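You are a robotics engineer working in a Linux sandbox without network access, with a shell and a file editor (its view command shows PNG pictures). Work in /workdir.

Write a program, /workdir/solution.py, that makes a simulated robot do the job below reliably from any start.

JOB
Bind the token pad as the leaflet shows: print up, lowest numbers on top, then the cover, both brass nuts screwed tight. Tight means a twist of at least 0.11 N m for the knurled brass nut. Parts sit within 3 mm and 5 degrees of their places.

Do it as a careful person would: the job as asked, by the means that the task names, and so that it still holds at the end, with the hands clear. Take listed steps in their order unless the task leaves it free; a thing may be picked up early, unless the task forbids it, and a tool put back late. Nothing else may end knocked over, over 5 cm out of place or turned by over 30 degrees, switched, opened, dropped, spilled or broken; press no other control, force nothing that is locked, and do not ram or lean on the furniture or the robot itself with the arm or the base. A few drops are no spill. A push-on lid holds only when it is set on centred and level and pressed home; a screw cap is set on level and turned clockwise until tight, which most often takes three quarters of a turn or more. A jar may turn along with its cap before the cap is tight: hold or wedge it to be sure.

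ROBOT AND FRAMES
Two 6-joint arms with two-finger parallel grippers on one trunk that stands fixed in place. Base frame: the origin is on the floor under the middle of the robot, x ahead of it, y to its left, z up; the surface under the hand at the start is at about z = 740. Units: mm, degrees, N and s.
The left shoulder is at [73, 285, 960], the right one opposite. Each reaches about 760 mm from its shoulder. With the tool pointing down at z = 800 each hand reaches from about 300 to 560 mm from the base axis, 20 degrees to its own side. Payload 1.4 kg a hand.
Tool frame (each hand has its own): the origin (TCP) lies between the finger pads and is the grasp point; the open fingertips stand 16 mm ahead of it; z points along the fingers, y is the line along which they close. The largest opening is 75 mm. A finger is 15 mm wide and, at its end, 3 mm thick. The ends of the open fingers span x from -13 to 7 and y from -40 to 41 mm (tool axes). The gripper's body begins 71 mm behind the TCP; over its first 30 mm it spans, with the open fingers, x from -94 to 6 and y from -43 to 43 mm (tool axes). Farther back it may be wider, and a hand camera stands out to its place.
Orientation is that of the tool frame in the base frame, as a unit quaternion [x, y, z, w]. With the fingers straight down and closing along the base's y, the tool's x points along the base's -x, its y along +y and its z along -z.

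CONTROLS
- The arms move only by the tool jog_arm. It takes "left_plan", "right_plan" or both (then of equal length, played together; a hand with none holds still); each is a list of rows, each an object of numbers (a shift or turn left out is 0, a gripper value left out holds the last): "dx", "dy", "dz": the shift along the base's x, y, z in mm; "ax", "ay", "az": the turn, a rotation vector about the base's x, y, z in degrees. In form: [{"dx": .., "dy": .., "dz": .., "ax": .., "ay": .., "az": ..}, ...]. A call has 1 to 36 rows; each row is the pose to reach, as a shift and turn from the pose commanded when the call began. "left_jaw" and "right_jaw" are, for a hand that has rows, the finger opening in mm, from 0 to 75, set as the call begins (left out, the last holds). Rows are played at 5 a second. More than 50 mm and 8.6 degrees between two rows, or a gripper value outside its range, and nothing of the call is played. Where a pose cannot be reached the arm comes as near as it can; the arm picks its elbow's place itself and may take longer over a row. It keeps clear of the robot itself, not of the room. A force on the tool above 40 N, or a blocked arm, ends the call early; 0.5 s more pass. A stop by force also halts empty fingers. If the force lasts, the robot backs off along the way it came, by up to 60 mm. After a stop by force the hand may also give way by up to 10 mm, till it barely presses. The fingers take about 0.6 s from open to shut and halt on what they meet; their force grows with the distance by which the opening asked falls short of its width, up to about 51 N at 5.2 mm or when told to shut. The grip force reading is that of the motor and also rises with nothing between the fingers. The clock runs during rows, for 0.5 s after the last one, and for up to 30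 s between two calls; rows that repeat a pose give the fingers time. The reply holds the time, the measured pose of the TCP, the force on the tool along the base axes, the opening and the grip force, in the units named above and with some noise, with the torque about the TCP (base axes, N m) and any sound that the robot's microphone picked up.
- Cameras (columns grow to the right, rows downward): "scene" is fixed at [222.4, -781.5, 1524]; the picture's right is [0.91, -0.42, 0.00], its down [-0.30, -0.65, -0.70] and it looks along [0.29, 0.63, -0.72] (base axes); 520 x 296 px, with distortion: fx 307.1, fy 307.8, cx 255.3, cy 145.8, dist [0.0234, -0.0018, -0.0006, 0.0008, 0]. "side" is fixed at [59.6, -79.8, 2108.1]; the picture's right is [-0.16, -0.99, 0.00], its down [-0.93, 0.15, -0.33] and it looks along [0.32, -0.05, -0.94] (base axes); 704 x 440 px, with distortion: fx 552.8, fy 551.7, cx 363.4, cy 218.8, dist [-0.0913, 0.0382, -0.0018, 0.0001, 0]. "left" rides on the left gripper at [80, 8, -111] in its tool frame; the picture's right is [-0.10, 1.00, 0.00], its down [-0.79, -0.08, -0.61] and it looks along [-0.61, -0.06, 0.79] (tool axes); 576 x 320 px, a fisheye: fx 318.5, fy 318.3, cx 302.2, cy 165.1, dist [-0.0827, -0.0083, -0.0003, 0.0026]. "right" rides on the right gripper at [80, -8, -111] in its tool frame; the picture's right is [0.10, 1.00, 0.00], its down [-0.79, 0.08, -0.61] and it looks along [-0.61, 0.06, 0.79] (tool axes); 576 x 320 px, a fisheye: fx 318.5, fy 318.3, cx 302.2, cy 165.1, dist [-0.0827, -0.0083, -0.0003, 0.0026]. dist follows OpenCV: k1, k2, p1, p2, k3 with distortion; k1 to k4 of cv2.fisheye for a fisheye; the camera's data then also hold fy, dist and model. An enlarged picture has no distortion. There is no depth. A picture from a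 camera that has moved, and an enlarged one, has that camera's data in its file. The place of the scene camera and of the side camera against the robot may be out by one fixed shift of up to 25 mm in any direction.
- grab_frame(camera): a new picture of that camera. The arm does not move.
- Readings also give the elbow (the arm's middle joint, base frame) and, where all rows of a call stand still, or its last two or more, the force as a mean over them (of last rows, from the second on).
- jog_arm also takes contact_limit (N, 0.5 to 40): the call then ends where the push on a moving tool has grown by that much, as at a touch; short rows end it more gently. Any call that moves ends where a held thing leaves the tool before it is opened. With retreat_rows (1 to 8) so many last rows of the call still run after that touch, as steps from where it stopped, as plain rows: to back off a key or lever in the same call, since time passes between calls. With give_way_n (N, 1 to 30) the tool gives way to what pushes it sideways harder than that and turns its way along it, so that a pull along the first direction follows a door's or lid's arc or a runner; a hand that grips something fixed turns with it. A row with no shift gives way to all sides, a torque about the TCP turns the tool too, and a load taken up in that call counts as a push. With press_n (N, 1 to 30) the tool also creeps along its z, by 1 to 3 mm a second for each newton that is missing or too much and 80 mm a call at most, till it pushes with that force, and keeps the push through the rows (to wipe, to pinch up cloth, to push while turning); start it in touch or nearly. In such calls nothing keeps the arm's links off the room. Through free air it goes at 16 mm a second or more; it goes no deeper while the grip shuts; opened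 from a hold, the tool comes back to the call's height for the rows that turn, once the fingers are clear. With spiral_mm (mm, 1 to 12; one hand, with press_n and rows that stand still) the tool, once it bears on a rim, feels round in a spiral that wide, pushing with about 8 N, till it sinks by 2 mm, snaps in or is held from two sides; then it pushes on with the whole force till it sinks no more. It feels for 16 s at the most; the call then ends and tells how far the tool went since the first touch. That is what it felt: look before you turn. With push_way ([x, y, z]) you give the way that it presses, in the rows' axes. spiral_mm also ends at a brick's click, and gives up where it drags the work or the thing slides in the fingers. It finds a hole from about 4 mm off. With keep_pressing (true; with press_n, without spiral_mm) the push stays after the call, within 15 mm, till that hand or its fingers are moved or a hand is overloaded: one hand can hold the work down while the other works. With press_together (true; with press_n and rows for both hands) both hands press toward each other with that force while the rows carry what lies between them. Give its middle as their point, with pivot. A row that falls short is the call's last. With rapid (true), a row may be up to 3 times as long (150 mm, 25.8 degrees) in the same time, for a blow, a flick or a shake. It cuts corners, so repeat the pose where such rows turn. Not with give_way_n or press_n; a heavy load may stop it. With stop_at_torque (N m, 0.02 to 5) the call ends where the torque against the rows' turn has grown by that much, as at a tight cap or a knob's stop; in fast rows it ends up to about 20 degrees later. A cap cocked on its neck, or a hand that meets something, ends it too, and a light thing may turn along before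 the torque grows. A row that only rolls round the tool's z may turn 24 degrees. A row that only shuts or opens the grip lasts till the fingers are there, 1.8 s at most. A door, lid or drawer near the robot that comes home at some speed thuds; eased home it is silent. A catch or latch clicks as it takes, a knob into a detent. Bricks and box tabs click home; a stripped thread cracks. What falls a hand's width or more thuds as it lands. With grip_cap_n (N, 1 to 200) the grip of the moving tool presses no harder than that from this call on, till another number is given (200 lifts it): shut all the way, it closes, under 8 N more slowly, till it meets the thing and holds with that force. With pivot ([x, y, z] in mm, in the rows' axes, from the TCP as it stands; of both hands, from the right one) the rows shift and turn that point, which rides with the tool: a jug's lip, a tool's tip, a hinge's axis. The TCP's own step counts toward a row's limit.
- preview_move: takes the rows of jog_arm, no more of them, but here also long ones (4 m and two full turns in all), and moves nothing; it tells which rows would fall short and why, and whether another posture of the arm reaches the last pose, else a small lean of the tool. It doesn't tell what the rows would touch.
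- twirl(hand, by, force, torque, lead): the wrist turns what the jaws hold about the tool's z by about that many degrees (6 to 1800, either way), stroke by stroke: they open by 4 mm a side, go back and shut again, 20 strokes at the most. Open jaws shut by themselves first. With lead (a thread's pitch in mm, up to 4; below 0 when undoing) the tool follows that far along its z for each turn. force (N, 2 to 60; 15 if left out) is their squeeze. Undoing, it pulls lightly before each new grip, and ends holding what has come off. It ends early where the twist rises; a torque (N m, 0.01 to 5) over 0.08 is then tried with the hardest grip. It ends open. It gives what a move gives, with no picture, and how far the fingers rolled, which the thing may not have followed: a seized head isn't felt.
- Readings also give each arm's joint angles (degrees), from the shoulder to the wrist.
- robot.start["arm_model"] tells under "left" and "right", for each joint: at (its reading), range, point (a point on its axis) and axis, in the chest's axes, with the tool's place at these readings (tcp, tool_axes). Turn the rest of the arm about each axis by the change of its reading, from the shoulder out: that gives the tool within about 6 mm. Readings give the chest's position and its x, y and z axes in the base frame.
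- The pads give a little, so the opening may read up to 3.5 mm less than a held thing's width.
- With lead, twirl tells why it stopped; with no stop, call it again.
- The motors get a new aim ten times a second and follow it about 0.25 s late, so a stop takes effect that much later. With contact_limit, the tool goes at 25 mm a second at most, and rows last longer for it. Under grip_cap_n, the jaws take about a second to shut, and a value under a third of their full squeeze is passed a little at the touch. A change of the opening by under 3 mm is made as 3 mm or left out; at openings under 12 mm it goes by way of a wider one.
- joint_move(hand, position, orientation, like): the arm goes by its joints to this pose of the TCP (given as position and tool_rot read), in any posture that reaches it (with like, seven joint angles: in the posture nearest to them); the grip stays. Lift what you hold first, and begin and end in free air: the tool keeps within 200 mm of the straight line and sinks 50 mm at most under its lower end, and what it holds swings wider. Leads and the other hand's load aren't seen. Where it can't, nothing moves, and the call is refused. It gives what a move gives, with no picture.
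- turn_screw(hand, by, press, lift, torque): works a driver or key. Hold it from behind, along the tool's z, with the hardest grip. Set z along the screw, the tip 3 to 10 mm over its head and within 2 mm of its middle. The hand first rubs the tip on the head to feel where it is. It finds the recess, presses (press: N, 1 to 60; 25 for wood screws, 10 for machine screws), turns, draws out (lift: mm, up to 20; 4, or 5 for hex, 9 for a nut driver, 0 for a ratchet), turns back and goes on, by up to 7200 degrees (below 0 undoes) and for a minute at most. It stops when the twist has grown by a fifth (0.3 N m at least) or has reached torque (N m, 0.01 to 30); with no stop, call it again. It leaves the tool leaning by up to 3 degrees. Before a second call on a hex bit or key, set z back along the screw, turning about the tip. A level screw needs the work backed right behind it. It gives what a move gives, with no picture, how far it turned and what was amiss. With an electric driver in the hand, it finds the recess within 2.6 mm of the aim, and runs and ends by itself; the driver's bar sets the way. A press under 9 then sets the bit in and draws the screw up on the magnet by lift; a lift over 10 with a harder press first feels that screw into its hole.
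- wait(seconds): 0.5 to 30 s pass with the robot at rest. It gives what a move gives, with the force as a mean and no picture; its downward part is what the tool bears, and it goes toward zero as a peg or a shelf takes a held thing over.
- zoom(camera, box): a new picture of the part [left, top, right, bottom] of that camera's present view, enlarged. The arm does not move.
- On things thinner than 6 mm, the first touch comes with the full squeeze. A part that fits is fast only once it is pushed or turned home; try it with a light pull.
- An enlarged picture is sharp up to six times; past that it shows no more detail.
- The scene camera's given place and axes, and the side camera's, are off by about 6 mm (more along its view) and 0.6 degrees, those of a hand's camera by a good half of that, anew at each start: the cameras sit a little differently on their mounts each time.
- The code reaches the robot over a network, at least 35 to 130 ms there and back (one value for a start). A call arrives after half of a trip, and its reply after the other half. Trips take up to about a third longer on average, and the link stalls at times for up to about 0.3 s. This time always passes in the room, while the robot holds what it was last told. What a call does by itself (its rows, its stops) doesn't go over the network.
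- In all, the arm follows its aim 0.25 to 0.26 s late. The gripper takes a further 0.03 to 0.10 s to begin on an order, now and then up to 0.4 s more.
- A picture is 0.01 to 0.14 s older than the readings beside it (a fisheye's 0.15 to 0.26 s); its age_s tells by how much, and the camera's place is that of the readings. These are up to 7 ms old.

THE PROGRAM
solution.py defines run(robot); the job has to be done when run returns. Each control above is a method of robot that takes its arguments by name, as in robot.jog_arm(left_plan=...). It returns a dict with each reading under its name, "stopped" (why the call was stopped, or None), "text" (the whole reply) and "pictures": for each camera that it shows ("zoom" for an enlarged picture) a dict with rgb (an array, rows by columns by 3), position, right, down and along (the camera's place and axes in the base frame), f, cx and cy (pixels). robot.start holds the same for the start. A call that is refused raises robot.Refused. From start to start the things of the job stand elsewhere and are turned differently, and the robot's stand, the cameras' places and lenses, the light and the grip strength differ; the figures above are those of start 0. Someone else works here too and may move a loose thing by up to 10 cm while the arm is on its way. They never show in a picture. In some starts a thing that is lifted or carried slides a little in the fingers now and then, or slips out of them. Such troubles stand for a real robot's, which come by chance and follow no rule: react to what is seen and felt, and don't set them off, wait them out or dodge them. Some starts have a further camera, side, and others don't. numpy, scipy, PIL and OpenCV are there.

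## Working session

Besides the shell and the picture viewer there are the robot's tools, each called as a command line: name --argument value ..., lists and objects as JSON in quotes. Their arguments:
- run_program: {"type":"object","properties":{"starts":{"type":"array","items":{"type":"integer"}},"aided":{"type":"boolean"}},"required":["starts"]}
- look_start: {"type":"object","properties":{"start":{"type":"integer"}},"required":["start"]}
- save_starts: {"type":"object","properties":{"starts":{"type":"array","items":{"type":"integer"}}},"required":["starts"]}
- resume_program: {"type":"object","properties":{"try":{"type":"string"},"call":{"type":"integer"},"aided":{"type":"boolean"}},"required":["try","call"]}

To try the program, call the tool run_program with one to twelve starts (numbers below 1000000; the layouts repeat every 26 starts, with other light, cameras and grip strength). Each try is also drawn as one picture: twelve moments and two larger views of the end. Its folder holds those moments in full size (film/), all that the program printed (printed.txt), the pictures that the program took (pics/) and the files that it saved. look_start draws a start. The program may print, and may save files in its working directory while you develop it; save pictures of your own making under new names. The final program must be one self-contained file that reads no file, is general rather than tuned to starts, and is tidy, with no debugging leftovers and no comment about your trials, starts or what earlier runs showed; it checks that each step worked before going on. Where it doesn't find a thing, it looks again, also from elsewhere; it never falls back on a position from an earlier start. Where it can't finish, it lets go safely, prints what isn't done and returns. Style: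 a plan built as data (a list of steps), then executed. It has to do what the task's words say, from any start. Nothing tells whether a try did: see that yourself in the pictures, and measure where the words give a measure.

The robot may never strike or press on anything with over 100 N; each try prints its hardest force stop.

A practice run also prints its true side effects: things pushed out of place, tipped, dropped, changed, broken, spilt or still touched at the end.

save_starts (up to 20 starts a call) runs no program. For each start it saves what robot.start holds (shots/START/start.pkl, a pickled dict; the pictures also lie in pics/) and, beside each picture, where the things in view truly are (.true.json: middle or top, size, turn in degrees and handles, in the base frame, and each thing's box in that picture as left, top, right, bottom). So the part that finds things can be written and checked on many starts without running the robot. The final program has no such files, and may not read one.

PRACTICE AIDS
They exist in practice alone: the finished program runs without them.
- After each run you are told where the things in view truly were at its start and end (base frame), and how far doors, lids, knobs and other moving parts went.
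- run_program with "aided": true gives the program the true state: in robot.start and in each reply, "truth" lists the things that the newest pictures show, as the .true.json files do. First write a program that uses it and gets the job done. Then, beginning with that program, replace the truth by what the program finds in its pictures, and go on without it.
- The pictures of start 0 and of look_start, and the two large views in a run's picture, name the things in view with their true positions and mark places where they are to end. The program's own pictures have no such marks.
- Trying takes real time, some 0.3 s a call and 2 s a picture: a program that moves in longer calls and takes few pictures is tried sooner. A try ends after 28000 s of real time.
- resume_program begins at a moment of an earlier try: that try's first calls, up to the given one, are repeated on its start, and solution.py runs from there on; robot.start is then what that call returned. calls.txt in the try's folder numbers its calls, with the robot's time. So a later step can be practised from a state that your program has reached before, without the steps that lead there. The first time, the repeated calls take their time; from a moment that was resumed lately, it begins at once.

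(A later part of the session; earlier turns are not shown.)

```bash
cd /workdir && ls runs/038_start0 && cat src/f_plan.py && for s in 2 5; do echo == $s; grep -E "tighten|stroke|regrip|RESULT nut|on post" runs/038_start$s/dbg.txt | cut -c1-150 | tail -32; done
```

```text
calls.txt
ck_back1.pkl
ck_blue2.pkl
ck_cover6.pkl
ck_first7.pkl
ck_green3.pkl
ck_hands9.pkl
ck_parts0.pkl
ck_pink5.pkl
ck_yellow4.pkl
dbg.txt
film
film.png
log.pkl
pics
printed.txt
solution.py


# --------------------------------------------------------- choosing a grasp

Move = collections.namedtuple("Move", "arm grip end")
LIFT = 76.0
SPOTS = np.array([flat_pose(x, y, TABLE, yaw) for x in range(280, 541, 30) for y in range(-360, 361, 30)
                  for yaw in range(0, 360, 20)])


def grasp_pose(offset, yaw, pitch, depth):
    """The tool in a part's frame, with the fingertips that far along its x and that deep beside it."""
    tool = pointing((0, 0, 0), yaw, pitch)
    lowest = apply(tool, [(7, 0, 16), (-8, 0, 16)])[:, 2].min()
    contact = apply(tool, (7 * np.clip(pitch / 45, -1, 1), 0, 16))
    return shifted(tool, [offset - contact[0], -contact[1], -depth - lowest])


def grasps(name, height, exact):
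    """The ways to take a part with its top at that height, and how awkward each is.
    Exact ones hold it squarely and leave the camera a steep view, as the posts call for."""
    if name == "nut":
        depth = 7.5
        ways = itertools.product([0], range(0, 360, 20), [0], [0] if exact else (0, 15, 28, 38, 45))
    else:
        depth = 8.0 if name in WADS else 5.0 if TABLE + 10 < height < TABLE + 25 else 3.5
        ways = itertools.product(range(-20, 21, 20) if exact else range(-60, 61, 20), (0, 180),
                                 [0] if exact else (0, -14, 14, -27, 27),
                                 (-8, 0, 8, 16) if exact else (-10, 0, 10, 20, 30, 38, 45))
    ways = list(ways)
    return (np.array([grasp_pose(offset, yaw + skew, pitch, depth) for offset, yaw, skew, pitch in ways]),
            np.array([0.3 * abs(offset) + 0.6 * abs(pitch) + 2.5 * abs(skew) for offset, _, skew, pitch in ways]))


def efforts(arms, frames, grips, lift=LIFT):
    """By arm, frame and grip: how near to its limits the arm works there; infinite where it can't."""
    tools = frames[:, None] @ grips
    margins = np.array([np.minimum(arm.margin(tools), arm.margin(shifted(tools, lift * UP)) + 4) for arm in arms])
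    return np.where(margins > 4, 2.5 * np.maximum(20 - margins, 0), np.inf)


def clearance(tool, obstacles):
    """How far the open hand keeps from these points."""
    points = apply(inverse(tool), obstacles)
    return outside([*gripper_hulls(OPEN), CAMERA_HULL], points[np.linalg.norm(points, axis=1) < 230]).min(initial=99)


def free_spots(bench, name, frame):
    """Places on the table where there is room to lay the part down."""
    spots = shifted(SPOTS, (NUT_HEIGHT if name == "nut" else THICKNESS[name]) * UP)
    obstacles = bench.obstacles(name, frame)
    room = cKDTree(obstacles[:, :2]).query(
        apply(spots, [(x, 0, 0) for x in ([0] if name == "nut" else (-55, -28, 0, 28, 55))])[..., :2])[0].min(1)
    keep = room > 52
    if name != "board":
        keep &= np.linalg.norm(spots[:, None, :2, 3] - bench.heads()[:, :2], axis=2).min(1) > 110
    return spots[keep], 0.3 * np.maximum(80 - room[keep], 0)


def best_move(bench, name, frame, ends, costs, exact):
    """The handiest way to carry a part to one of these frames; None if there is none.
    The costs are those of the frames, for both arms or for each."""
    grips, awkward = grasps(name, frame[2, 3], exact)
    obstacles = bench.obstacles(name, frame)
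    posts = np.vstack([HOLES + rise * UP for rise in np.arange(5, POST_TOP, 5)])
    start = awkward + efforts(bench.arms, frame[None], grips)
    usable = [i for i in np.flatnonzero(np.isfinite(start).any((0, 1))) if clearance(frame @ grips[i], obstacles) > 2.5
              and (name != "board" or clearance(grips[i], posts) > 2.5)]
    usable = sorted(usable, key=lambda i: start[:, 0, i].min())[:40]
    if not usable or not len(ends):
        return None
    total = start[..., usable] + efforts(bench.arms, ends, grips[usable]) + costs[..., None]
    for index in np.argsort(total, axis=None)[:600]:
        hand, end, way = np.unravel_index(index, total.shape)
        grip = grips[usable[way]]
        if np.isfinite(total[hand, end, way]) and (exact or clearance(ends[end] @ grip, obstacles) > 5):
            debug('move', name, exact, HANDS[hand], round(total[hand, end, way]), 'grip', grip[:3, 3], round(yaw_of(grip) + 180), round(180 - tilt_of(grip)), 'to', ends[end][:3, 3], round(yaw_of(ends[end])))
            return Move(bench.arms[hand], grip, ends[end])
    return None


def next_move(bench, name, frame, goals, goal_costs):
    """The move that takes a part to one of its goals, or else to a spot from where one move will;
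    and whether it is the last."""
    move = best_move(bench, name, frame, goals, goal_costs, True)
    if move:
        return move, True
    spots, costs = free_spots(bench, name, frame)
    grips, awkward = grasps(name, TABLE, True)
    arrival = (efforts(bench.arms, goals, grips) + goal_costs[..., None]).min(1, keepdims=True)
    onward = (awkward + efforts(bench.arms, spots, grips) + arrival).min((0, 2))
    onward = np.minimum(onward, 300 + np.linalg.norm(spots[:, :2, 3] - [330, 0], axis=1))
    return best_move(bench, name, frame, spots, costs + onward + 0.05 * distance(spots, frame), False), False


def turning_costs(arms, heads):
    """By arm and post: how awkward it is to turn a nut there."""
    costs = []
    for arm in arms:
        frames = np.array([flat_pose(*head, arm.azimuth(head)) for head in heads])
        grips = np.array([pointing(14 * UP, yaw) for yaw in (-60, 0, 60)])
        costs.append(efforts([arm], frames, grips, 42)[0].max(1))
    return np.array(costs)


def site_costs(bench, sites):
    """How awkward it is to build the pad on a board that lies at each of these frames."""
    grips, awkward = grasps("blue", TABLE, True)
    costs = (awkward + efforts(bench.arms, shifted(sites, 10 * UP), grips, 90)).min((0, 2))
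    return costs + sum(turning_costs(bench.arms, apply(sites, [hole + 50 * UP])[:, 0]).min(0) for hole in HOLES)
== 2
728 regrip [0.54 1.08 0.  ] [ 0.02 -0.13 -0.8 ] 19.4
730 stroke 179 4.41 [ 330.05 -370.18  799.39] 809.1 19.4 [ 1.2 -1.1 10.9] [-0.08  0.15  0.07]
738 regrip [-0.39  1.64  0.  ] [-0.43 -0.22 -0.27] 19.4
740 stroke 180 4.91 [ 328.9  -369.71  798.89] 809.1 19.4 [ 0.1 -1.9 11. ] [-0.08  0.23  0.07]
748 regrip [0.73 1.62 0.  ] [ 0.34  0.29 -1.01] 19.4
750 stroke 180 5.41 [ 329.97 -369.27  798.39] 807.8 19.4 [-0.3 -2.3 11.3] [0.05 0.34 0.1 ]
758 regrip [0.15 1.47 0.  ] [ 0.33  0.02 -0.23] 19.4
760 stroke 33 5.5 [ 330.72 -369.    798.3 ] 808.5 19.4 [-2.4  1.9  8. ] [-0.01  0.13  0.09]
765 tighten 5.53 torque -0.075 gap 7.0 19.4 [-2.3  1.2 24.4] [ 331.74 -369.95  806.3 ]
766 tighten 5.55 torque -0.035 gap 7.0 19.4 [-2.   1.5 23.4] [ 331.64 -370.19  806.39]
767 tighten 5.58 torque -0.015 gap 7.1 19.4 [-1.4  1.5 24.7] [ 332.03 -370.63  806.32]
768 tighten 5.61 torque -0.025 gap 6.7 19.4 [-0.4  0.8 23. ] [ 331.84 -371.26  806.22]
769 tighten 5.64 torque 0.005 gap 6.8 19.4 [ 0.  -1.3 23.9] [ 332.08 -371.14  806.12]
770 tighten 5.66 torque -0.005 gap 6.3 19.4 [-0.5 -0.1 22.9] [ 331.93 -371.35  805.79]
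771 tighten 5.69 torque 0.035 gap 6.5 19.4 [-0.5 -2.3 24.2] [ 331.95 -371.21  805.81]
772 tighten 5.72 torque 0.025 gap 6.3 19.4 [ 0.5 -0.5 23.3] [ 331.49 -372.14  805.78]
778 tighten 5.75 torque 0.035 gap 6.3 19.4 [-1.2 -1.4 23.6] [ 331.81 -370.97  805.57]
779 tighten 5.77 torque -0.005 gap 6.3 19.4 [-2.6 -2.4 25.2] [ 331.84 -370.92  805.46]
785 tighten 5.8 torque 0.032 gap 5.8 19.4 [-1.3 -3.1 23.8] [ 332.04 -370.18  805.03]
791 tighten 5.83 torque 0.03 gap 5.7 19.4 [-1.6 -3.2 24.7] [ 333.11 -369.42  804.96]
792 tighten 5.86 torque 0.045 gap 5.7 19.4 [-4.5 -3.8 26. ] [ 333.27 -369.29  804.72]
793 tighten 5.89 torque 0.035 gap 5.1 19.4 [-3.9 -3.9 26.4] [ 333.4  -368.99  804.15]
799 regrip [2.31 4.93 0.  ] [0.05 0.2  0.12] 19.4
803 tighten 5.91 torque -0.005 gap 7.0 19.4 [-3.5  3.9 23.3] [ 335.56 -367.19  806.47]
804 tighten 5.94 torque 0.015 gap 6.8 19.4 [-3.   4.2 22.7] [ 335.78 -367.46  806.29]
805 tighten 5.96 torque 0.015 gap 6.8 19.4 [-2.3  3.5 23.1] [ 336.01 -367.61  806.29]
811 tighten 5.99 torque 0.103 gap 6.5 19.4 [-1.   2.1 22. ] [ 336.28 -368.53  805.97]
817 tighten 6.02 torque 0.148 gap 6.4 19.4 [-0.5  2.4 21.6] [ 336.05 -368.77  805.89]
823 tighten 6.04 torque 0.26 gap 6.0 19.5 [-1.7  1.2 22.1] [ 335.61 -369.1   805.77]
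831 on post 0 [ 0.05 -0.33 11.42]
832 on post 0 [-38.61 -93.39 -30.51]
832 on post 1 [-0.13 -0.32 11.18]
== 5
742 stroke 179 4.41 [360.88 -92.15 799.39] 809.3 19.4 [1.5 0.5 6.7] [ 0.03 -0.02  0.1 ]
750 regrip [0.38 0.52 0.  ] [-0.27  0.49 -0.19] 19.4
752 stroke 180 4.91 [361.37 -92.01 798.89] 809.2 19.4 [ 0.6 -1.   7.7] [-0.11 -0.14  0.09]
760 regrip [0.95 0.48 0.  ] [-0.33 -0.29 -0.63] 19.4
762 stroke 180 5.4 [361.17 -91.23 798.4 ] 808.2 19.4 [ 3.  -0.6  6.3] [-0.05  0.14  0.07]
770 regrip [0.91 0.85 0.  ] [-0.74 -0.68 -1.75] 19.4
772 stroke 35 5.5 [362.96 -91.75 798.3 ] 806.6 19.4 [-2.1 -2.4  3.5] [-0.04  0.22  0.07]
777 tighten 5.52 torque -0.065 gap 4.1 19.4 [-3.8 -0.8 22. ] [362.18 -91.86 803.71]
778 tighten 5.55 torque 0.025 gap 3.8 19.4 [-0.4  0.9 21.3] [362.21 -91.83 803.51]
779 tighten 5.58 torque 0.025 gap 3.9 19.4 [-2.3 -1.2 22.6] [362.36 -91.7  803.48]
785 tighten 5.61 torque 0.008 gap 3.8 19.4 [-0.7  0.5 22.3] [362.59 -91.44 803.32]
786 tighten 5.63 torque -0.015 gap 3.4 19.4 [-2.1 -1.4 20.7] [362.46 -91.08 803.16]
787 tighten 5.66 torque -0.005 gap 3.3 19.4 [-3.1 -2.3 21.4] [362.43 -90.73 803.05]
788 tighten 5.69 torque -0.015 gap 3.2 19.4 [-1.1 -1.8 20.7] [362.6  -90.46 803.01]
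789 tighten 5.72 torque 0.035 gap 3.0 19.4 [-0.2 -1.7 21. ] [362.98 -90.68 802.78]
790 tighten 5.75 torque 0.045 gap 3.1 19.4 [ 0.3 -2.6 22.1] [362.69 -89.93 802.7 ]
791 tighten 5.77 torque 0.025 gap 2.8 19.4 [-0.5 -2.4 21.8] [362.68 -90.08 802.45]
792 tighten 5.8 torque 0.005 gap 2.7 19.4 [ 0.  -3.4 22.7] [362.71 -89.85 802.23]
798 tighten 5.83 torque 0.017 gap 2.7 19.5 [-0.5 -4.4 21.8] [363.08 -88.35 801.98]
799 tighten 5.86 torque -0.005 gap 2.3 19.5 [-0.4 -4.6 24.3] [363.17 -87.79 801.55]
800 tighten 5.88 torque 0.045 gap 1.3 19.5 [-4.  -7.8 22.1] [363.08 -87.04 800.9 ]
807 regrip [1.76 2.89 0.  ] [ 0.39  0.93 -0.91] 19.4
811 tighten 5.91 torque 0.015 gap 4.5 19.4 [-6.1 -2.8 19.8] [365.49 -85.44 804.46]
812 tighten 5.94 torque -0.025 gap 4.4 19.4 [-4.1 -0.1 19.3] [365.9  -85.59 804.4 ]
813 tighten 5.96 torque 0.045 gap 4.4 19.4 [-3.9 -1.2 19.7] [365.97 -85.72 804.37]
819 tighten 5.99 torque 0.06 gap 4.0 19.4 [-2.6 -0.7 18. ] [367.11 -85.92 804.35]
825 tighten 6.02 torque 0.147 gap 3.8 19.4 [-2.7 -1.3 18.5] [367.54 -86.7  804.18]
831 tighten 6.04 torque 0.165 gap 3.9 19.4 [ 0.5  0.  19. ] [367.79 -88.17 803.81]
837 tighten 6.07 torque 0.173 gap 3.5 19.4 [-1.   0.  18.7] [367.62 -90.19 803.75]
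849 on post 0 [  -9.15   58.5  -171.68]
849 on post 1 [-0.03  0.18 12.66]
850 on post 0 [ 0.04  0.32 11.37]
```

View /workdir/runs/038_start0/film.png

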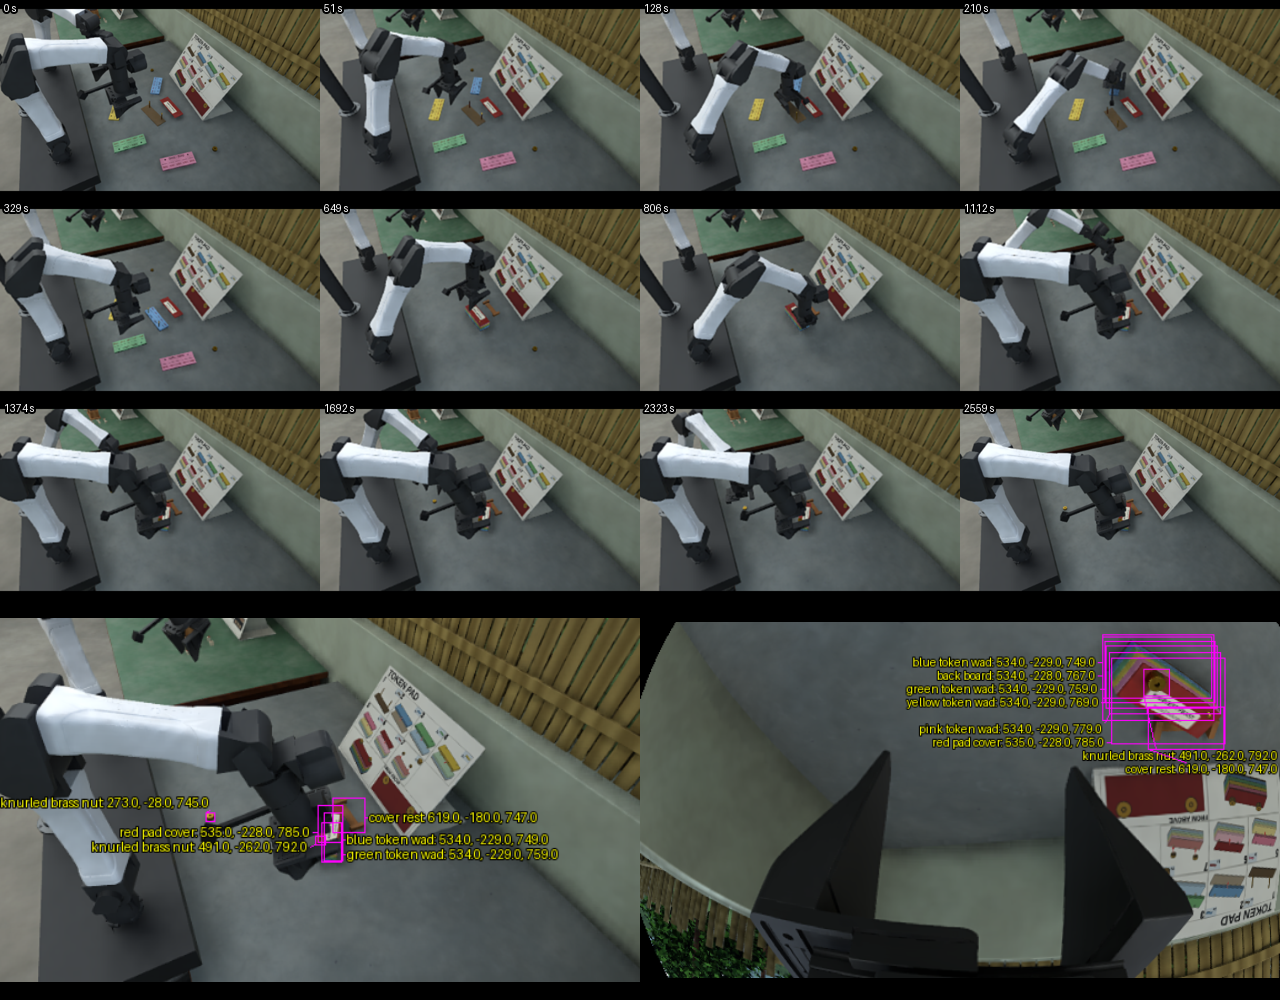

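```bash
cd /workdir && grep -nE "site|move|Trouble|lowered|inhand" runs/038_start0/dbg.txt | cut -c1-170 | head -34; echo ...; grep -nE "move nut|Trouble" runs/038_start0/dbg.txt | cut -c1-150 | sed -n 4,12p; cat src/e_bench.py
```

```text
63:90 site inf
64:90 move board False right 3 grip [ 0.   0.  12.5] 360 0 to [ 490.  -210.   743.7] 100
72:102 inhand [-0.34  2.67  0.29 -0.33  0.2   0.1 ]
74:106 inhand [-0.17 -0.1  -0.52 -0.17 -0.27 -0.16]
75:Trouble: the board slipped from the right hand
79:112 site 4.8302887660277705
84:117 move blue False right 58 grip [26.36 -0.    8.26] 180 45 to [280. 120. 750.] -40
91:Trouble: the blue slipped from the right hand
96:134 move blue False right 53 grip [26.36 -0.    8.26] 180 45 to [280. 120. 750.] -40
104:147 inhand [-1.79 -0.46  0.27 -0.09 -0.01 -0.05]
107:151 inhand [ 0.12 -0.16 -0.57 -0.33 -0.11 -0.04]
108:153 lowered [-0.44 -0.66  0.23 -0.06  0.33 -0.1 ] [-3.6 -0.5  0.9]
114:160 move blue True right 0 grip [0. 0. 8.] 180 0 to [ 498.04 -209.47  753.7 ] 97
122:173 inhand [-0.85  0.8   0.18  0.14  0.04  0.01]
123:Trouble: the blue slipped from the right hand
128:178 move blue True right 0 grip [0. 0. 8.] 180 0 to [ 498.04 -209.47  753.7 ] 97
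138:190 inhand [ 1.81  1.18 -0.36  0.01 -0.05  0.25]
140:193 inhand [-0.28 -0.18 -0.21  0.23 -0.02  0.02]
147:199 inhand [ 0.07 -0.18  0.35 -0.39 -0.04 -0.02]
149:202 inhand [ 0.2  -0.01 -0.14  0.15 -0.03 -0.05]
151:203 lowered [ 1.85  0.4   6.44  0.06 -0.51  0.17] [-0.1 -0.6 -0.1]
163:213 move green True right 0 grip [0. 0. 8.] 180 0 to [ 501.98 -211.84  763.7 ] 97
171:225 inhand [-0.1  -0.44 -0.3  -0.01 -0.02  0.13]
173:228 inhand [ 0.19 -0.41  0.13  0.24 -0.03  0.08]
182:236 inhand [-0.11  0.15  0.03  0.09  0.03 -0.17]
184:239 inhand [ 0.03  0.07  0.4   0.16 -0.16  0.16]
187:244 inhand [-0.14  0.09 -2.91 -0.2   0.83 -0.05]
193:249 inhand [-0.04 -0.48  0.22 -0.1   0.11  0.02]
195:252 inhand [ 0.05  0.51 -0.32  0.09  2.67 -0.1 ]
198:257 inhand [ 0.32  0.1  -0.15 -0.13  0.02 -0.  ]
205:263 inhand [-0.01 -0.25  0.14  0.68 -0.19  0.16]
207:266 inhand [-0.07 -0.14  0.11 -0.62 -0.75  0.05]
209:267 lowered [ 0.95 -0.54  5.06  0.6  -0.08  0.16] [-1.6  0.1  0. ]
222:278 move yellow True right 0 grip [0. 0. 8.] 360 0 to [ 504.01 -209.38  773.7 ] 96
...
334:417 move nut False right 50 grip [-5.98  2.18  8.76] 340 45 to [ 430. -360.  751.] -60
346:441 move nut True right 5 grip [0.  0.  8.5] 120 0 to [ 494.65 -267.17  806.  ] -20
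435:681 move nut False left 355 grip [-5.98  2.18  8.76] 340 45 to [340.   0. 751.] -80
448:706 move nut False left 310 grip [0.  0.  8.5] 20 0 to [340.   0. 751.] -40
460:730 move nut False right 310 grip [0.  0.  8.5] 20 0 to [340.   0. 751.] 120
474:760 move nut False left 310 grip [0.  0.  8.5] 160 0 to [340.   0. 751.] 60
487:Trouble: the nut doesn't come to lie handily
493:799 move nut False left 310 grip [0.  0.  8.5] 320 0 to [340.   0. 751.] -20
505:823 move nut False left 310 grip [0.  0.  8.5] 300 0 to [340.   0. 751.] 80


# ----------------------------------------------------------- the workplace

WADS = ("blue", "green", "yellow", "pink")
REST = np.array([112.0, 40.0, 14.0])
LOOKOUTS = ((0, 250, 985, 2), (55, 260, 985, 3), (45, 340, 1000, 22), (15, 340, 1000, 22), (-20, 330, 1000, 22))


def top_points(length, width):
    return table_grid((0, 0), (1, 1), 1 / 12, 0)[:, ::3].reshape(-1, 3) * [length / 2, width / 2, 1]


class Bench:
    """Both arms, and what is known of the things on the table."""

    def __init__(self, robot):
        self.link, self.calibration = Link(robot), Calibration()
        self.arms = [Arm(self.link, hand, self.calibration) for hand in HANDS]
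        self.slabs, self.nuts, self.rests = {}, [], []
        self.stack, self.turns = ["board"], [0.0, 0.0]

    def level(self, name):
        """The height at which a part's top is expected."""
        if name == "nut":
            return TABLE + NUT_HEIGHT
        if name in self.stack:
            return TABLE + sum(THICKNESS[below] for below in self.stack[:self.stack.index(name) + 1])
        raised = name == "cover" and (name not in self.slabs or self.slabs[name][2, 3] > TABLE + 10)
        return TABLE + THICKNESS[name] + raised * REST[2]

    def pad(self, above=0.0):
        """The frame of the pad's top, or one that much higher."""
        return levelled(self.slabs[self.stack[-1]], self.level(self.stack[-1]) + above)

    def heads(self, pad=None):
        """Where the posts end."""
        return apply(levelled(self.pad() if pad is None else pad, TABLE + POST_TOP), HOLES)

    def on_posts(self, frame):
        """Whether a slab at this frame has the posts in its holes."""
        if self.stack[-1] not in self.slabs:
            return False
        return np.linalg.norm((apply(frame, HOLES) - self.heads())[:, :2], axis=1).max() < 12

    def note(self, name, frame):
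        if name == "nut":
            self.nuts = [other for other in self.nuts if distance(other, frame) > 21] + [frame]
            return
        self.slabs[name] = frame
        if name == "cover" and name not in self.stack and abs(frame[2, 3] - TABLE - REST[2] - THICKNESS[name]) < 5:
            self.rests = [other for other in self.rests if distance(other, frame) > 21] + [frame]

    def forget(self, name, frame):
        self.slabs.pop(name, None)
        self.nuts = [other for other in self.nuts if name != "nut" or distance(other, frame) > 21]

    def obstacles(self, name, frame):
        """Points on all that stands on the table, but for the part that lies at this frame."""
        points = [apply(other, top_points(LENGTH, WIDTH)) for kind, other in self.slabs.items() if kind != name]
        points += [apply(other, nut_points()) for other in self.nuts if name != "nut" or distance(other, frame) > 21]
        points += [apply(rest, top_points(*REST[:2])) - THICKNESS["cover"] * UP for rest in self.rests
                   if name != "cover" or distance(rest, frame) > 21]
        if name != "board" and self.stack[-1] in self.slabs:
            points += [self.heads() - drop * UP for drop in np.arange(0, POST_TOP, 5)]
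        return np.vstack([np.zeros((0, 3)), *points])

    def park(self, arm):
        parked = arm.radial(*LOOKOUTS[-1])
        if distance(arm.tool(), parked) > 30:
            arm.travel(parked)

    def go(self, arm, target):
        """Travels there, with the other arm out of the way."""
        self.park(next(other for other in self.arms if other is not arm))
        arm.travel(target)

    # ---- looking

    def measure(self, arm, name, guess):
        """A close look at a part that lies about there; its frame, or None."""
        frame = self.measure_nut(arm, guess) if name == "nut" else self.measure_slab(arm, name, guess)
        if frame is not None:
            self.forget(name, guess)
            self.note(name, frame)
        return frame

    def measure_nut(self, arm, guess):
        on_pad = guess[2, 3] > self.level("nut") + 25
        level = self.pad(NUT_HEIGHT)[2, 3] if on_pad else self.level("nut")
        for _ in range(2):
            guess = levelled(guess, level)
            frame = fit_nut(arm.look(apply(guess, nut_points(10 if on_pad else 22))), guess)
            if frame is None or distance(frame, guess) < 12:
                break
            guess = frame
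        return None if frame is None else levelled(frame, level)

    def measure_slab(self, arm, name, guess):
        for _ in range(2):
            view = arm.look(apply(guess, slab_corners(22, (0, 30 if name == "board" else 0))))
            places = search_slab(view, name, guess[2, 3], guess[:2, 3], (170, 170))
            if not places:
                return None
            guess = min((place for place, _ in places), key=lambda place: distance(place, guess))
            fit = fit_slab(view, name, guess, (60, 60, 30, 6, 6, 20), 48)
            frame, clarity = facing(view, name, fit.frame)
            if name in self.stack[1:]:
                frame, clarity = (frame if frame[:3, 0] @ self.pad()[:3, 0] > 0 else frame @ HALF_TURN), 1.0
            fit = fit_slab(view, name, frame, (60, 60, 30, 6, 6, 20), 8)
            debug_fit(arm, view, name, fit, places[0][1], clarity)
            if fit.good and clarity > 0.25:
                in_camera = inverse(view.pose) @ fit.frame
                if name not in self.stack and self.on_posts(fit.frame):
                    self.calibration.observe(arm, view, name, fit, self.pad(THICKNESS[name])[2, 3])
                elif name != "cover" or name in self.stack:
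                    self.calibration.observe(arm, view, name, fit, self.level(name))
                return arm.place(view).pose @ in_camera
            if view.shows(view.project(apply(guess, slab_corners()))).all():
                break
        return None

    def scan(self, arm, names):
        """Looks for these parts in a wide picture from where the arm is; gives the frames found, by name."""
        view, found = arm.look(), {}
        for name in names:
            if name == "nut":
                guesses = search_nuts(arm.place(view))
                self.nuts = [nut for nut in self.nuts if all(distance(nut, guess) > 40 for guess in guesses)]
            else:
                guesses = [place for place, share in search_slab(arm.place(view), name, self.level(name)) if share > 0.5]
            for guess in guesses:
                if distance(guess, view.pose) < 620 and guess[0, 3] < 790 and (name == "nut" or name not in found):
                    frame = self.measure(arm, name, guess)
                    if frame is not None:
                        found[name] = frame
        return found

    def survey(self):
        for arm in self.arms:
            self.park(arm)
        for arm in self.arms:
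            arm.calibrate_camera()
            for lookout in LOOKOUTS:
                self.go(arm, arm.radial(*lookout))
                self.scan(arm, [*WADS, "board", "cover", "nut"])

    def overlooks(self, point):
        """Arms and poses from which that point shows well, best first."""
        for arm in sorted(self.arms, key=lambda arm: np.linalg.norm((point - arm.kinematics.base)[:2])):
            radius = np.linalg.norm((point - arm.kinematics.base)[:2])
            for swing, height in ((0, 900), (16, 960), (-16, 930)):
                tool = arm.radial(swing - arm.side * arm.azimuth(point), np.clip(radius - 70, 230, 470), height,
                                  np.clip((radius - 500) / 8, 0, 25))
                if radius < 800 and arm.margin(tool) > 0:
                    yield arm, tool

    def locate(self, name, hint):
        """A part's present frame: where it was seen last, or else wherever it is."""
        for arm, tool in itertools.islice(self.overlooks(hint[:3, 3]), 3) if hint is not None else ():
            self.go(arm, tool)
            frame = self.measure(arm, name, hint)
            frame = self.scan(arm, [name]).get(name) if frame is None else frame
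            if frame is not None:
                return frame
        if hint is not None and name not in self.stack:
            self.forget(name, hint)
        for arm, lookout in itertools.product(self.arms, LOOKOUTS):
            self.go(arm, arm.radial(*lookout))
            frame = self.scan(arm, [name]).get(name)
            if frame is not None:
                return frame
        raise Trouble(f"the {name} is nowhere to be seen")
```

```bash
cd /workdir && cat src/d_robot.py; cat dev/harness.py
```

```text
# ------------------------------------------------------------- calibration

class Trouble(Exception):
    """A step didn't go as planned."""


class Calibration:
    """Kalman filter over the errors of both arms' readings and the places of the slabs that they see."""

    # joint offsets, the sag of four joints, shift and tilt of the arm's foot, turn of the camera
    SPREAD = [0.7, 1.2, 1.0, 3.0, 1.5, 3.0] + [1.0, 1.0, 3.0, 1.0] + [10, 4, 3] + [0.8, 0.4] + [0.3, 0.3, 0.3]
    NOISE = np.array([1.0, 1.0, 0.6, 0.2, 0.2, 0.25])

    def __init__(self):
        size = len(self.SPREAD)
        self.slots = {hand: size * i + np.arange(size) for i, hand in enumerate(HANDS)}
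        self.slots.update({name: 2 * size + 3 * i + np.arange(3) for i, name in enumerate(THICKNESS)})
        self.covariance = np.diag(np.square(self.SPREAD * 2 + [0.0] * 3 * len(THICKNESS)))
        self.state = np.zeros(len(self.covariance))
        self.placed = set()

    def observe(self, arm, view, name, fit, level):
        """Takes in a slab seen lying level with its top at that height; one that has moved starts anew."""
        in_tool = inverse(arm.truly(view.posture)) @ fit.frame
        noise = 4 * fit.covariance + np.diag(self.NOISE ** 2)
        own, place = self.slots[arm.hand], self.slots[name]
        used = np.concatenate([own, place])

        def misfit(values):
            seen = arm.truly(view.posture, values[:-3]) @ in_tool
            return difference(seen, flat_pose(*values[-3:-1], level, values[-1]))

        for anew in ([False, True] if name in self.placed else [True]):
            state, covariance = self.state.copy(), self.covariance.copy()
            if anew:
                state[place] = *fit.frame[:2, 3], yaw_of(fit.frame)
                covariance[place] = covariance[:, place] = 0
                covariance[place, place] = 300.0 ** 2
            estimate, slopes = state, np.zeros((6, len(state)))
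            for _ in range(3):
                error = misfit(estimate[used])
                slopes[:, used] = np.transpose([misfit(estimate[used] + step) - error
                                                for step in 0.01 * np.eye(len(used))]) / 0.01
                error = error + slopes @ (state - estimate)
                weight = np.linalg.inv(slopes @ covariance @ slopes.T + noise)
                gain = covariance @ slopes.T @ weight
                estimate = state - gain @ error
            debug('cal', arm.hand, name, anew, error, round(error @ weight @ error, 1))
            if error @ weight @ error < 22:
                self.state, self.covariance = estimate, covariance - gain @ slopes @ covariance
                self.covariance = (self.covariance + self.covariance.T) / 2
                self.placed.add(name)
                return


# -------------------------------------------------------------------- arms

OPEN = 75.0
SAFE = TABLE + POST_TOP + 17
STAND_FRONT = 152.0
FINGERTIP = np.array([5.5, 1.65, 14.2])
CAMERA_HULL = np.array([(x, y, z) for x, z in ((98, -108), (68, -92), (0, -150), (90, -140)) for y in (-28, 28)], float)


def approach(start, end, count):
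    """Rows that wait at one pose, go evenly to the other and wait there."""
    return [between(start, end, i / count) for i in range(count + 1)] + [end]


class Link:
    """The robot and its latest readings."""

    def __init__(self, robot):
        self.robot, self.readings, self.still = robot, robot.start, False

    def call(self, control, **arguments):
        try:
            reply = getattr(self.robot, control)(**arguments)
        except self.robot.Refused as refusal:
            raise Trouble(f"{control} was refused: {refusal}") from None
        if "left_position" in reply:
            self.readings, self.still = reply, False
        return reply


class Arm:
    """One arm with its camera. Poses are true ones, as far as the calibration knows them."""

    def __init__(self, link, hand, calibration):
        start = link.robot.start
        self.link, self.hand, self.calibration = link, hand, calibration
        self.side = 1 if hand == "left" else -1
        self.kinematics = Kinematics(start["arm_model"][hand], np.array(start["chest position"]))
        self.lens = View(start["pictures"][hand])
        self.lens.pose = inverse(self.read_pose()) @ self.lens.pose
        self.mount_shift, self.cast, self.pushed = np.zeros(3), None, 0.0
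        self.carry(None)

    def carry(self, name, held=None):
        """Notes what the hand holds, and its frame in the tool's."""
        self.part, self.held = name, held
        self.floor = TABLE + 34 if name == "board" else SAFE
        self.load = np.zeros((0, 3)) if name is None else apply(held, body_of(name))

    def has_hold(self):
        expected = 2 * NUT_RADIUS if self.part == "nut" else WIDTH
        return -5 < self.reading("width") - expected < 9 and self.reading("grip_force") > 4

    def reading(self, name):
        return np.array(self.link.readings[f"{self.hand}_{name}"], float)

    def read_pose(self):
        return pose(self.reading("position"), Rotation.from_quat(self.reading("tool_rot")).as_matrix())

    def posture(self):
        return self.kinematics.solve(self.read_pose())

    def errors(self):
        return self.calibration.state[self.calibration.slots[self.hand]]

    @staticmethod
    def bends(posture, errors):
        bends = errors[:6] + np.sin(np.radians(posture)) * np.pad(errors[6:10], 1)
        bends[..., 1:4] = np.cumsum(bends[..., 1:4], -1)
        return bends

    def foot(self, errors):
        base = self.kinematics.base
        return pose(base + errors[10:13], from_rotvec([*errors[13:15], 0])) @ pose(-base)

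    def truly(self, posture, errors=None):
        """Where the tool is while the motors read this posture."""
        errors = self.errors() if errors is None else errors
        tool = self.kinematics.forward(posture + self.bends(posture, errors))
        return self.foot(errors) @ tool @ pose(rot=from_rotvec(errors[15:]))

    def posture_for(self, frames):
        """What the motors read while the tool is at these poses."""
        errors = self.errors()
        true = self.kinematics.solve(inverse(self.foot(errors)) @ frames @ pose(rot=from_rotvec(-errors[15:])))
        return true - self.bends(true - self.bends(true, errors), errors)

    def as_read(self, frame):
        """The pose that the readings give while the tool is at this one."""
        posture = self.posture_for(frame)
        return shifted(self.kinematics.forward(posture), frame[:3, 3] - self.truly(posture)[:3, 3])

    def margin(self, frames):
        """How well the arm keeps from its limits at these poses, and the camera from the robot's stand."""
        camera = apply(frames, CAMERA_HULL)
        room = (camera[..., 0] - STAND_FRONT + 0.6 * np.maximum(camera[..., 2] - 820, 0)).min(-1)
        return np.minimum(self.kinematics.margin(self.posture_for(frames)), room / 2)

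    def tool(self):
        return self.truly(self.posture())

    def eye(self):
        return apply(self.tool(), self.lens.pose[:3, 3] + self.mount_shift)

    def azimuth(self, point):
        offset = np.asarray(point)[:2] - self.kinematics.base[:2]
        return np.degrees(np.arctan2(offset[1], offset[0]))

    def radial(self, azimuth, radius, height, pitch):
        """A tool pose in the arm's own plane; azimuths count toward the other arm."""
        yaw = -self.side * azimuth
        return pointing((self.kinematics.base + radius * heading(yaw)) * [1, 1, 0] + height * UP, yaw, pitch)

    def raised(self, frames, extra=0.0):
        """The poses, lifted till the hand and its load are above all that stands on the table."""
        points = np.vstack([*gripper_hulls(OPEN), CAMERA_HULL, self.load])
        lowest = apply(frames, points)[..., 2].min(-1)
        return shifted(frames, np.maximum(self.floor + extra - lowest, 0)[..., None] * UP)

    # ---- motion

    def play(self, frames, jaw=None, **options):
        """Goes through the poses, a row each; what the tool trails its command by is made up for."""
        path = [self.tool()]
        for frame in frames:
            last, step = path[-1], difference(frame, path[-1])
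            count = int(max(np.linalg.norm(step[:3]) / 46, np.linalg.norm(step[3:]) / 8)) + 1
            path += [between(last, frame, (i + 1) / count) for i in range(count)]
        if jaw is not None:
            options[f"{self.hand}_jaw"] = float(jaw)
        for first in range(1, len(path), 36):
            start = self.read_pose()
            rows = [dict(zip(("dx", "dy", "dz", "ax", "ay", "az"), difference(self.as_read(frame), start).round(3).tolist()))
                    for frame in path[first:first + 36]]
            reply = self.link.call("jog_arm", **{f"{self.hand}_plan": rows}, **options)
            if "out of reach" in reply["text"]:
                debug('SHORT', [l for l in reply["text"].splitlines() if "out of reach" in l])
            if self.part and not self.has_hold():
                raise Trouble(f"the {self.part} slipped from the {self.hand} hand")
            if reply["stopped"]:
                debug('STOPPED', reply["stopped"])
                self.pushed = 0.0
                return reply["stopped"]
        return None

    def straight(self, target, step=15.0, **options):
        start = self.tool()
        change = difference(target, start)
        count = int(min(np.ceil(max(np.linalg.norm(change[:3]) / step, np.linalg.norm(change[3:]) / 5, 1)), 34))
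        return self.play([between(start, target, (i + 1) / count) for i in range(count)] + [target], **options)

    def reach(self, target, step, tolerance):
        """Goes straight to a pose, and adds what the joints' friction has swallowed."""
        for _ in range(3):
            self.straight(target, step)
            if distance(self.tool(), target) < tolerance:
                return

    def push(self, depth):
        """Keeps the command that far below the tool, which then bears down with about 0.9 N a millimetre."""
        if abs(depth - self.pushed) > 1:
            shift, self.pushed = (self.pushed - depth) * UP, depth
            self.straight(shifted(self.tool(), shift), 4)

    def jaws(self, opening, **options):
        """Sets the fingers and waits for them; gives the opening that they reached."""
        self.play([self.tool()] * 6, opening, **options)
        return float(self.reading("width"))

    def backed_off(self, target, lift):
        """A pose from which every joint comes to the target from its usual side, taking up its play."""
        return self.truly(self.posture_for(shifted(target, lift * UP)) + [2.0, 0, 0, 0, 1.8, 1.8])

    def rise(self):
        target = self.raised(self.tool(), 4)
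        if target[2, 3] > self.tool()[2, 3] + 8:
            if self.margin(target) < -3:
                target = shifted(target, -15 * heading(self.azimuth(target[:3, 3])))
            self.straight(target)

    def travel(self, target):
        """Goes by the joints to a pose, above all that stands on the table."""
        if self.margin(target) < -2:
            raise Trouble(f"the {self.hand} hand can't reach that far")
        near = self.backed_off(target, 18 if self.margin(shifted(target, 18 * UP)) > 2 else 0)
        for _ in range(4):
            self.rise()
            start, end = self.posture(), self.posture_for(near)
            path = np.array([self.truly(start + share * (end - start)) for share in np.linspace(0, 1, 161)])
            path = self.raised(path, -4)
            rows = np.cumsum([0] + [max(np.linalg.norm(step[:3]) / 40, np.linalg.norm(step[3:]) / 7)
                                    for step in map(difference, path[1:], path)])
            shares = np.linspace(0, 1, int(1.3 * rows[-1]) + 3)[1:]
            eased = shares - 0.3 * np.sin(2 * np.pi * shares) / (2 * np.pi)
            frames = [*path[np.searchsorted(rows, eased * rows[-1]).clip(0, 160)], *approach(near, target, 4)]
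            stopped = self.play(frames)
            miss = difference(self.tool(), target)
            if not stopped and np.linalg.norm(miss[:3]) < 12 and np.linalg.norm(miss[3:]) < 3 and miss[2] > -5:
                return
            debug('travel miss', miss)
        raise Trouble(f"the {self.hand} hand doesn't get to where it should")

    def settle(self, target, points, tolerance, tries=10):
        """Comes down to a pose again and again, till these points of the tool frame are near enough.
        The joints stick and slip, so each time they start well back and arrive from the same side."""
        swing = True
        for attempt in range(tries):
            tool = self.tool()
            aim = target if swing else shifted(tool, 0.7 * (apply(target, points) - apply(tool, points)).mean(0))
            above, aside = shifted(aim, 26 * UP), self.backed_off(aim, 26)
            frames = [between(tool, above, 0.4), between(tool, above, 0.8), above]
            if swing:
                frames += [aside, *approach(aside, shifted(aim, 8 * UP), 3), above]
            self.play(frames + approach(above, aim, 7))
            miss = apply(self.tool(), points) - apply(target, points)
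            debug('settle', swing, miss.ravel())
            allowed = tolerance * (1 + attempt / tries)
            if np.linalg.norm(miss[:, :2], axis=1).max() < allowed and abs(miss[:, 2].mean()) < 1.0 + allowed:
                return
            overshot = -miss.mean(0) @ heading(self.posture()[0] + 90)
            turned = difference(self.tool(), target)[3:]
            swing = overshot > 0.7 * allowed or abs(turned[2]) > 0.7 * allowed or np.linalg.norm(turned) > 0.9

    # ---- the camera

    def hold_still(self):
        for _ in range(4):
            if self.link.still:
                return
            before = self.read_pose()
            self.link.call("wait", seconds=0.5)
            self.link.still = distance(before, self.read_pose()) < 0.6

    def look(self, points=None, at_load=False):
        """An enlarged picture of these points, or else a wide one."""
        self.hold_still()
        tool, middle, half = self.tool(), np.zeros(2), 0.95
        if points is not None:
            local = apply(inverse(tool @ shifted(self.lens.pose, self.mount_shift)), points)
            flat = np.clip(local[:, :2] / np.maximum(local[:, 2:], 20), -1.3, 1.3)
            middle = (flat.min(0) + flat.max(0)) / 2
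            middle[1] = np.clip(middle[1], -0.52, 0.5)
            half = np.clip(abs(flat - middle).max() + 0.03, 0.1, half)
        ends = self.lens.project(apply(self.lens.pose, [[*(middle + [side * half, 0]), 1] for side in (-1, 1)]))
        height, width = self.lens.rgb.shape[:2]
        left = int(np.clip(ends[0, 0], 0, width - 50))
        right = int(np.clip(ends[1, 0], left + 48, width - 1))
        row = int(np.clip(ends[:, 1].mean(), 11, height - 12))
        view = View(self.link.call("zoom", camera=self.hand, box=[left, row - 10, right, row + 10])["pictures"]["zoom"])
        view.posture, view.in_tool = self.posture(), inverse(self.read_pose()) @ view.pose
        hulls = gripper_hulls(float(self.reading("width"))) + ([self.load] if len(self.load) and not at_load else [])
        self.cast = read_colours(self.place(view), self.cast, [apply(tool, hull) for hull in hulls]).cast
        debug_view(self, view, hulls)
        return view

    def place(self, view):
        """Gives a view its pose by the present calibration."""
        view.pose = self.truly(view.posture) @ shifted(view.in_tool, self.mount_shift)
        return view

    def sight_fingertips(self):
        """How far the camera sits from its given place, by where the open fingertips show; None if unclear."""
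        tips = np.array([(FINGERTIP + [0, self.reading("width") / 2, 0]) * [1, side, 1] for side in (-1, 1)])
        tool = self.tool()
        view = self.look(apply(tool, tips * [1, 1.7, 1]))
        pixels = [fingertip(view, tool @ pose(tip)) for tip in tips]
        if any(pixel is None for pixel in pixels):
            return None
        rays = np.array([view.ray(pixel) for pixel in pixels]) @ tool[:3, :3]
        across = np.eye(3) - rays[:, :, None] * rays[:, None]
        eye, misfit = np.linalg.lstsq(np.vstack(across), (across @ tips[:, :, None]).ravel(), rcond=None)[:2]
        debug('tips', self.hand, eye - view.in_tool[:3, 3], misfit)
        return eye - view.in_tool[:3, 3] if misfit[0] < 0.6 else None

    def calibrate_camera(self):
        shifts = []
        for azimuth, radius in itertools.product((25, 40, 10, 32), (330, 380, 290)):
            self.travel(self.radial(azimuth, radius, 900, 0))
            shift = self.sight_fingertips()
            if shift is None:
                continue
            agreeing = [other for other in shifts if np.linalg.norm(other - shift) < 0.8]
            shifts.append(shift)
            self.mount_shift = np.mean(agreeing + [shift], 0) if agreeing else np.median(shifts, 0)
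            if agreeing:
                return
        if not shifts:
            raise Trouble(f"the {self.hand} camera doesn't make out its fingertips")


# ======== development harness ========
import pickle as _pickle, time as _time, traceback as _tb
class _Log:
    def __init__(s, robot):
        s._r = robot; s.start = robot.start; s.Refused = robot.Refused; s.log = [('start', {}, s._strip(robot.start))]; s.n = 0
    def _strip(s, r):
        o = {k: v for k, v in r.items() if k != 'pictures'}
        o['pictures'] = {c: {k: v for k, v in p.items() if k != 'rgb'} for c, p in r.get('pictures', {}).items()}
        return o
    def __getattr__(s, name):
        f = getattr(s._r, name)
        def g(**kw):
            s.n += 1
            try:
                r = f(**kw)
            except s.Refused as e:
                s.log.append((name, kw, {'refused': str(e)})); print('REFUSED', s.n, name, e); raise
            s.log.append((name, kw, s._strip(r)))
            for c, p in r.get('pictures', {}).items():
                p['call'] = s.n
            return r
        return g
_run = run
def run(robot):
    L = _Log(robot); globals()['LOG'] = L
    t = _time.time()
    try:
        _run(L)
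    except Exception:
        print(_tb.format_exc())
    finally:
        _pickle.dump(L.log, open('log.pkl', 'wb'))
        print('real', round(_time.time() - t), 'calls', L.n)
_dbg = open('dbg.txt', 'w')
_print = print
def print(*a, **k):
    _print(*a, **k, file=_dbg); _dbg.flush()
    if a and str(a[0]).startswith(('Traceback', 'Trouble', 'real', 'Not done', 'Done')): _print(*a, **k)
np.set_printoptions(suppress=True, precision=2, linewidth=190)
def debug(*a):
    print(LOG.n, *a)
def debug_view(arm, view, hulls):
    LOG.log[-1][2]['view'] = dict(pose=view.pose.copy(), tool=arm.tool(), width=float(arm.reading('width')), cast=view.cast, hand=arm.hand, hulls=hulls)
    view.call = LOG.n
def debug_fit(arm, view, name, fit, *more):
    LOG.log[view.call][2].setdefault('fits', []).append((name, inverse(view.pose) @ fit.frame))
    debug('fit', arm.hand, name, fit.good, fit.support, fit.frame[:3, 3], round(yaw_of(fit.frame), 2), 'tilt', round(tilt_of(fit.frame), 2), np.array(more))
def debug_round(view, frame, targets, score, found, errors):
    LOG.log[view.call][2].setdefault('marks', []).append(targets)
    LOG.log[view.call][2].setdefault('rounds', []).append(inverse(view.pose) @ frame)
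    debug('round', frame[:3, 3], 'tilt', round(tilt_of(frame), 2), 'score', round(float(score), 2), 'found', round(found, 2), 'err', round(float(np.median(abs(errors))) if len(errors) else 9, 3))
def checkpoint(b, tag):
    b.link.call('wait', seconds=0.5)
    state = dict(call=LOG.n + BASE, bench={k: v for k, v in vars(b).items() if k not in ('link', 'arms', 'calibration')}, cal=vars(b.calibration),
                 arms=[{k: v for k, v in vars(a).items() if k not in ('link', 'calibration', 'kinematics', 'lens')} for a in b.arms],
                 kin=[vars(a.kinematics) for a in b.arms], lens=[{**vars(a.lens), 'rgb': a.lens.rgb.shape} for a in b.arms])
    _pickle.dump(state, open(f'ck_{tag}.pkl', 'wb')); debug('CHECKPOINT', tag, state['call'])
BASE = 0
def restore(robot):
    import base64, zlib
    global BASE
    st = _pickle.loads(zlib.decompress(base64.b64decode(STATE))); BASE = st['call']
    def make(cls, d):
        o = cls.__new__(cls); vars(o).update(d); return o
    b = make(Bench, st['bench']); b.link = Link(robot); b.calibration = make(Calibration, st['cal'])
    b.arms = [make(Arm, {**a, 'link': b.link, 'calibration': b.calibration, 'kinematics': make(Kinematics, k), 'lens': make(View, {**l, 'rgb': np.zeros(l['rgb'])})})
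              for a, k, l in zip(st['arms'], st['kin'], st['lens'])]
    return b
```

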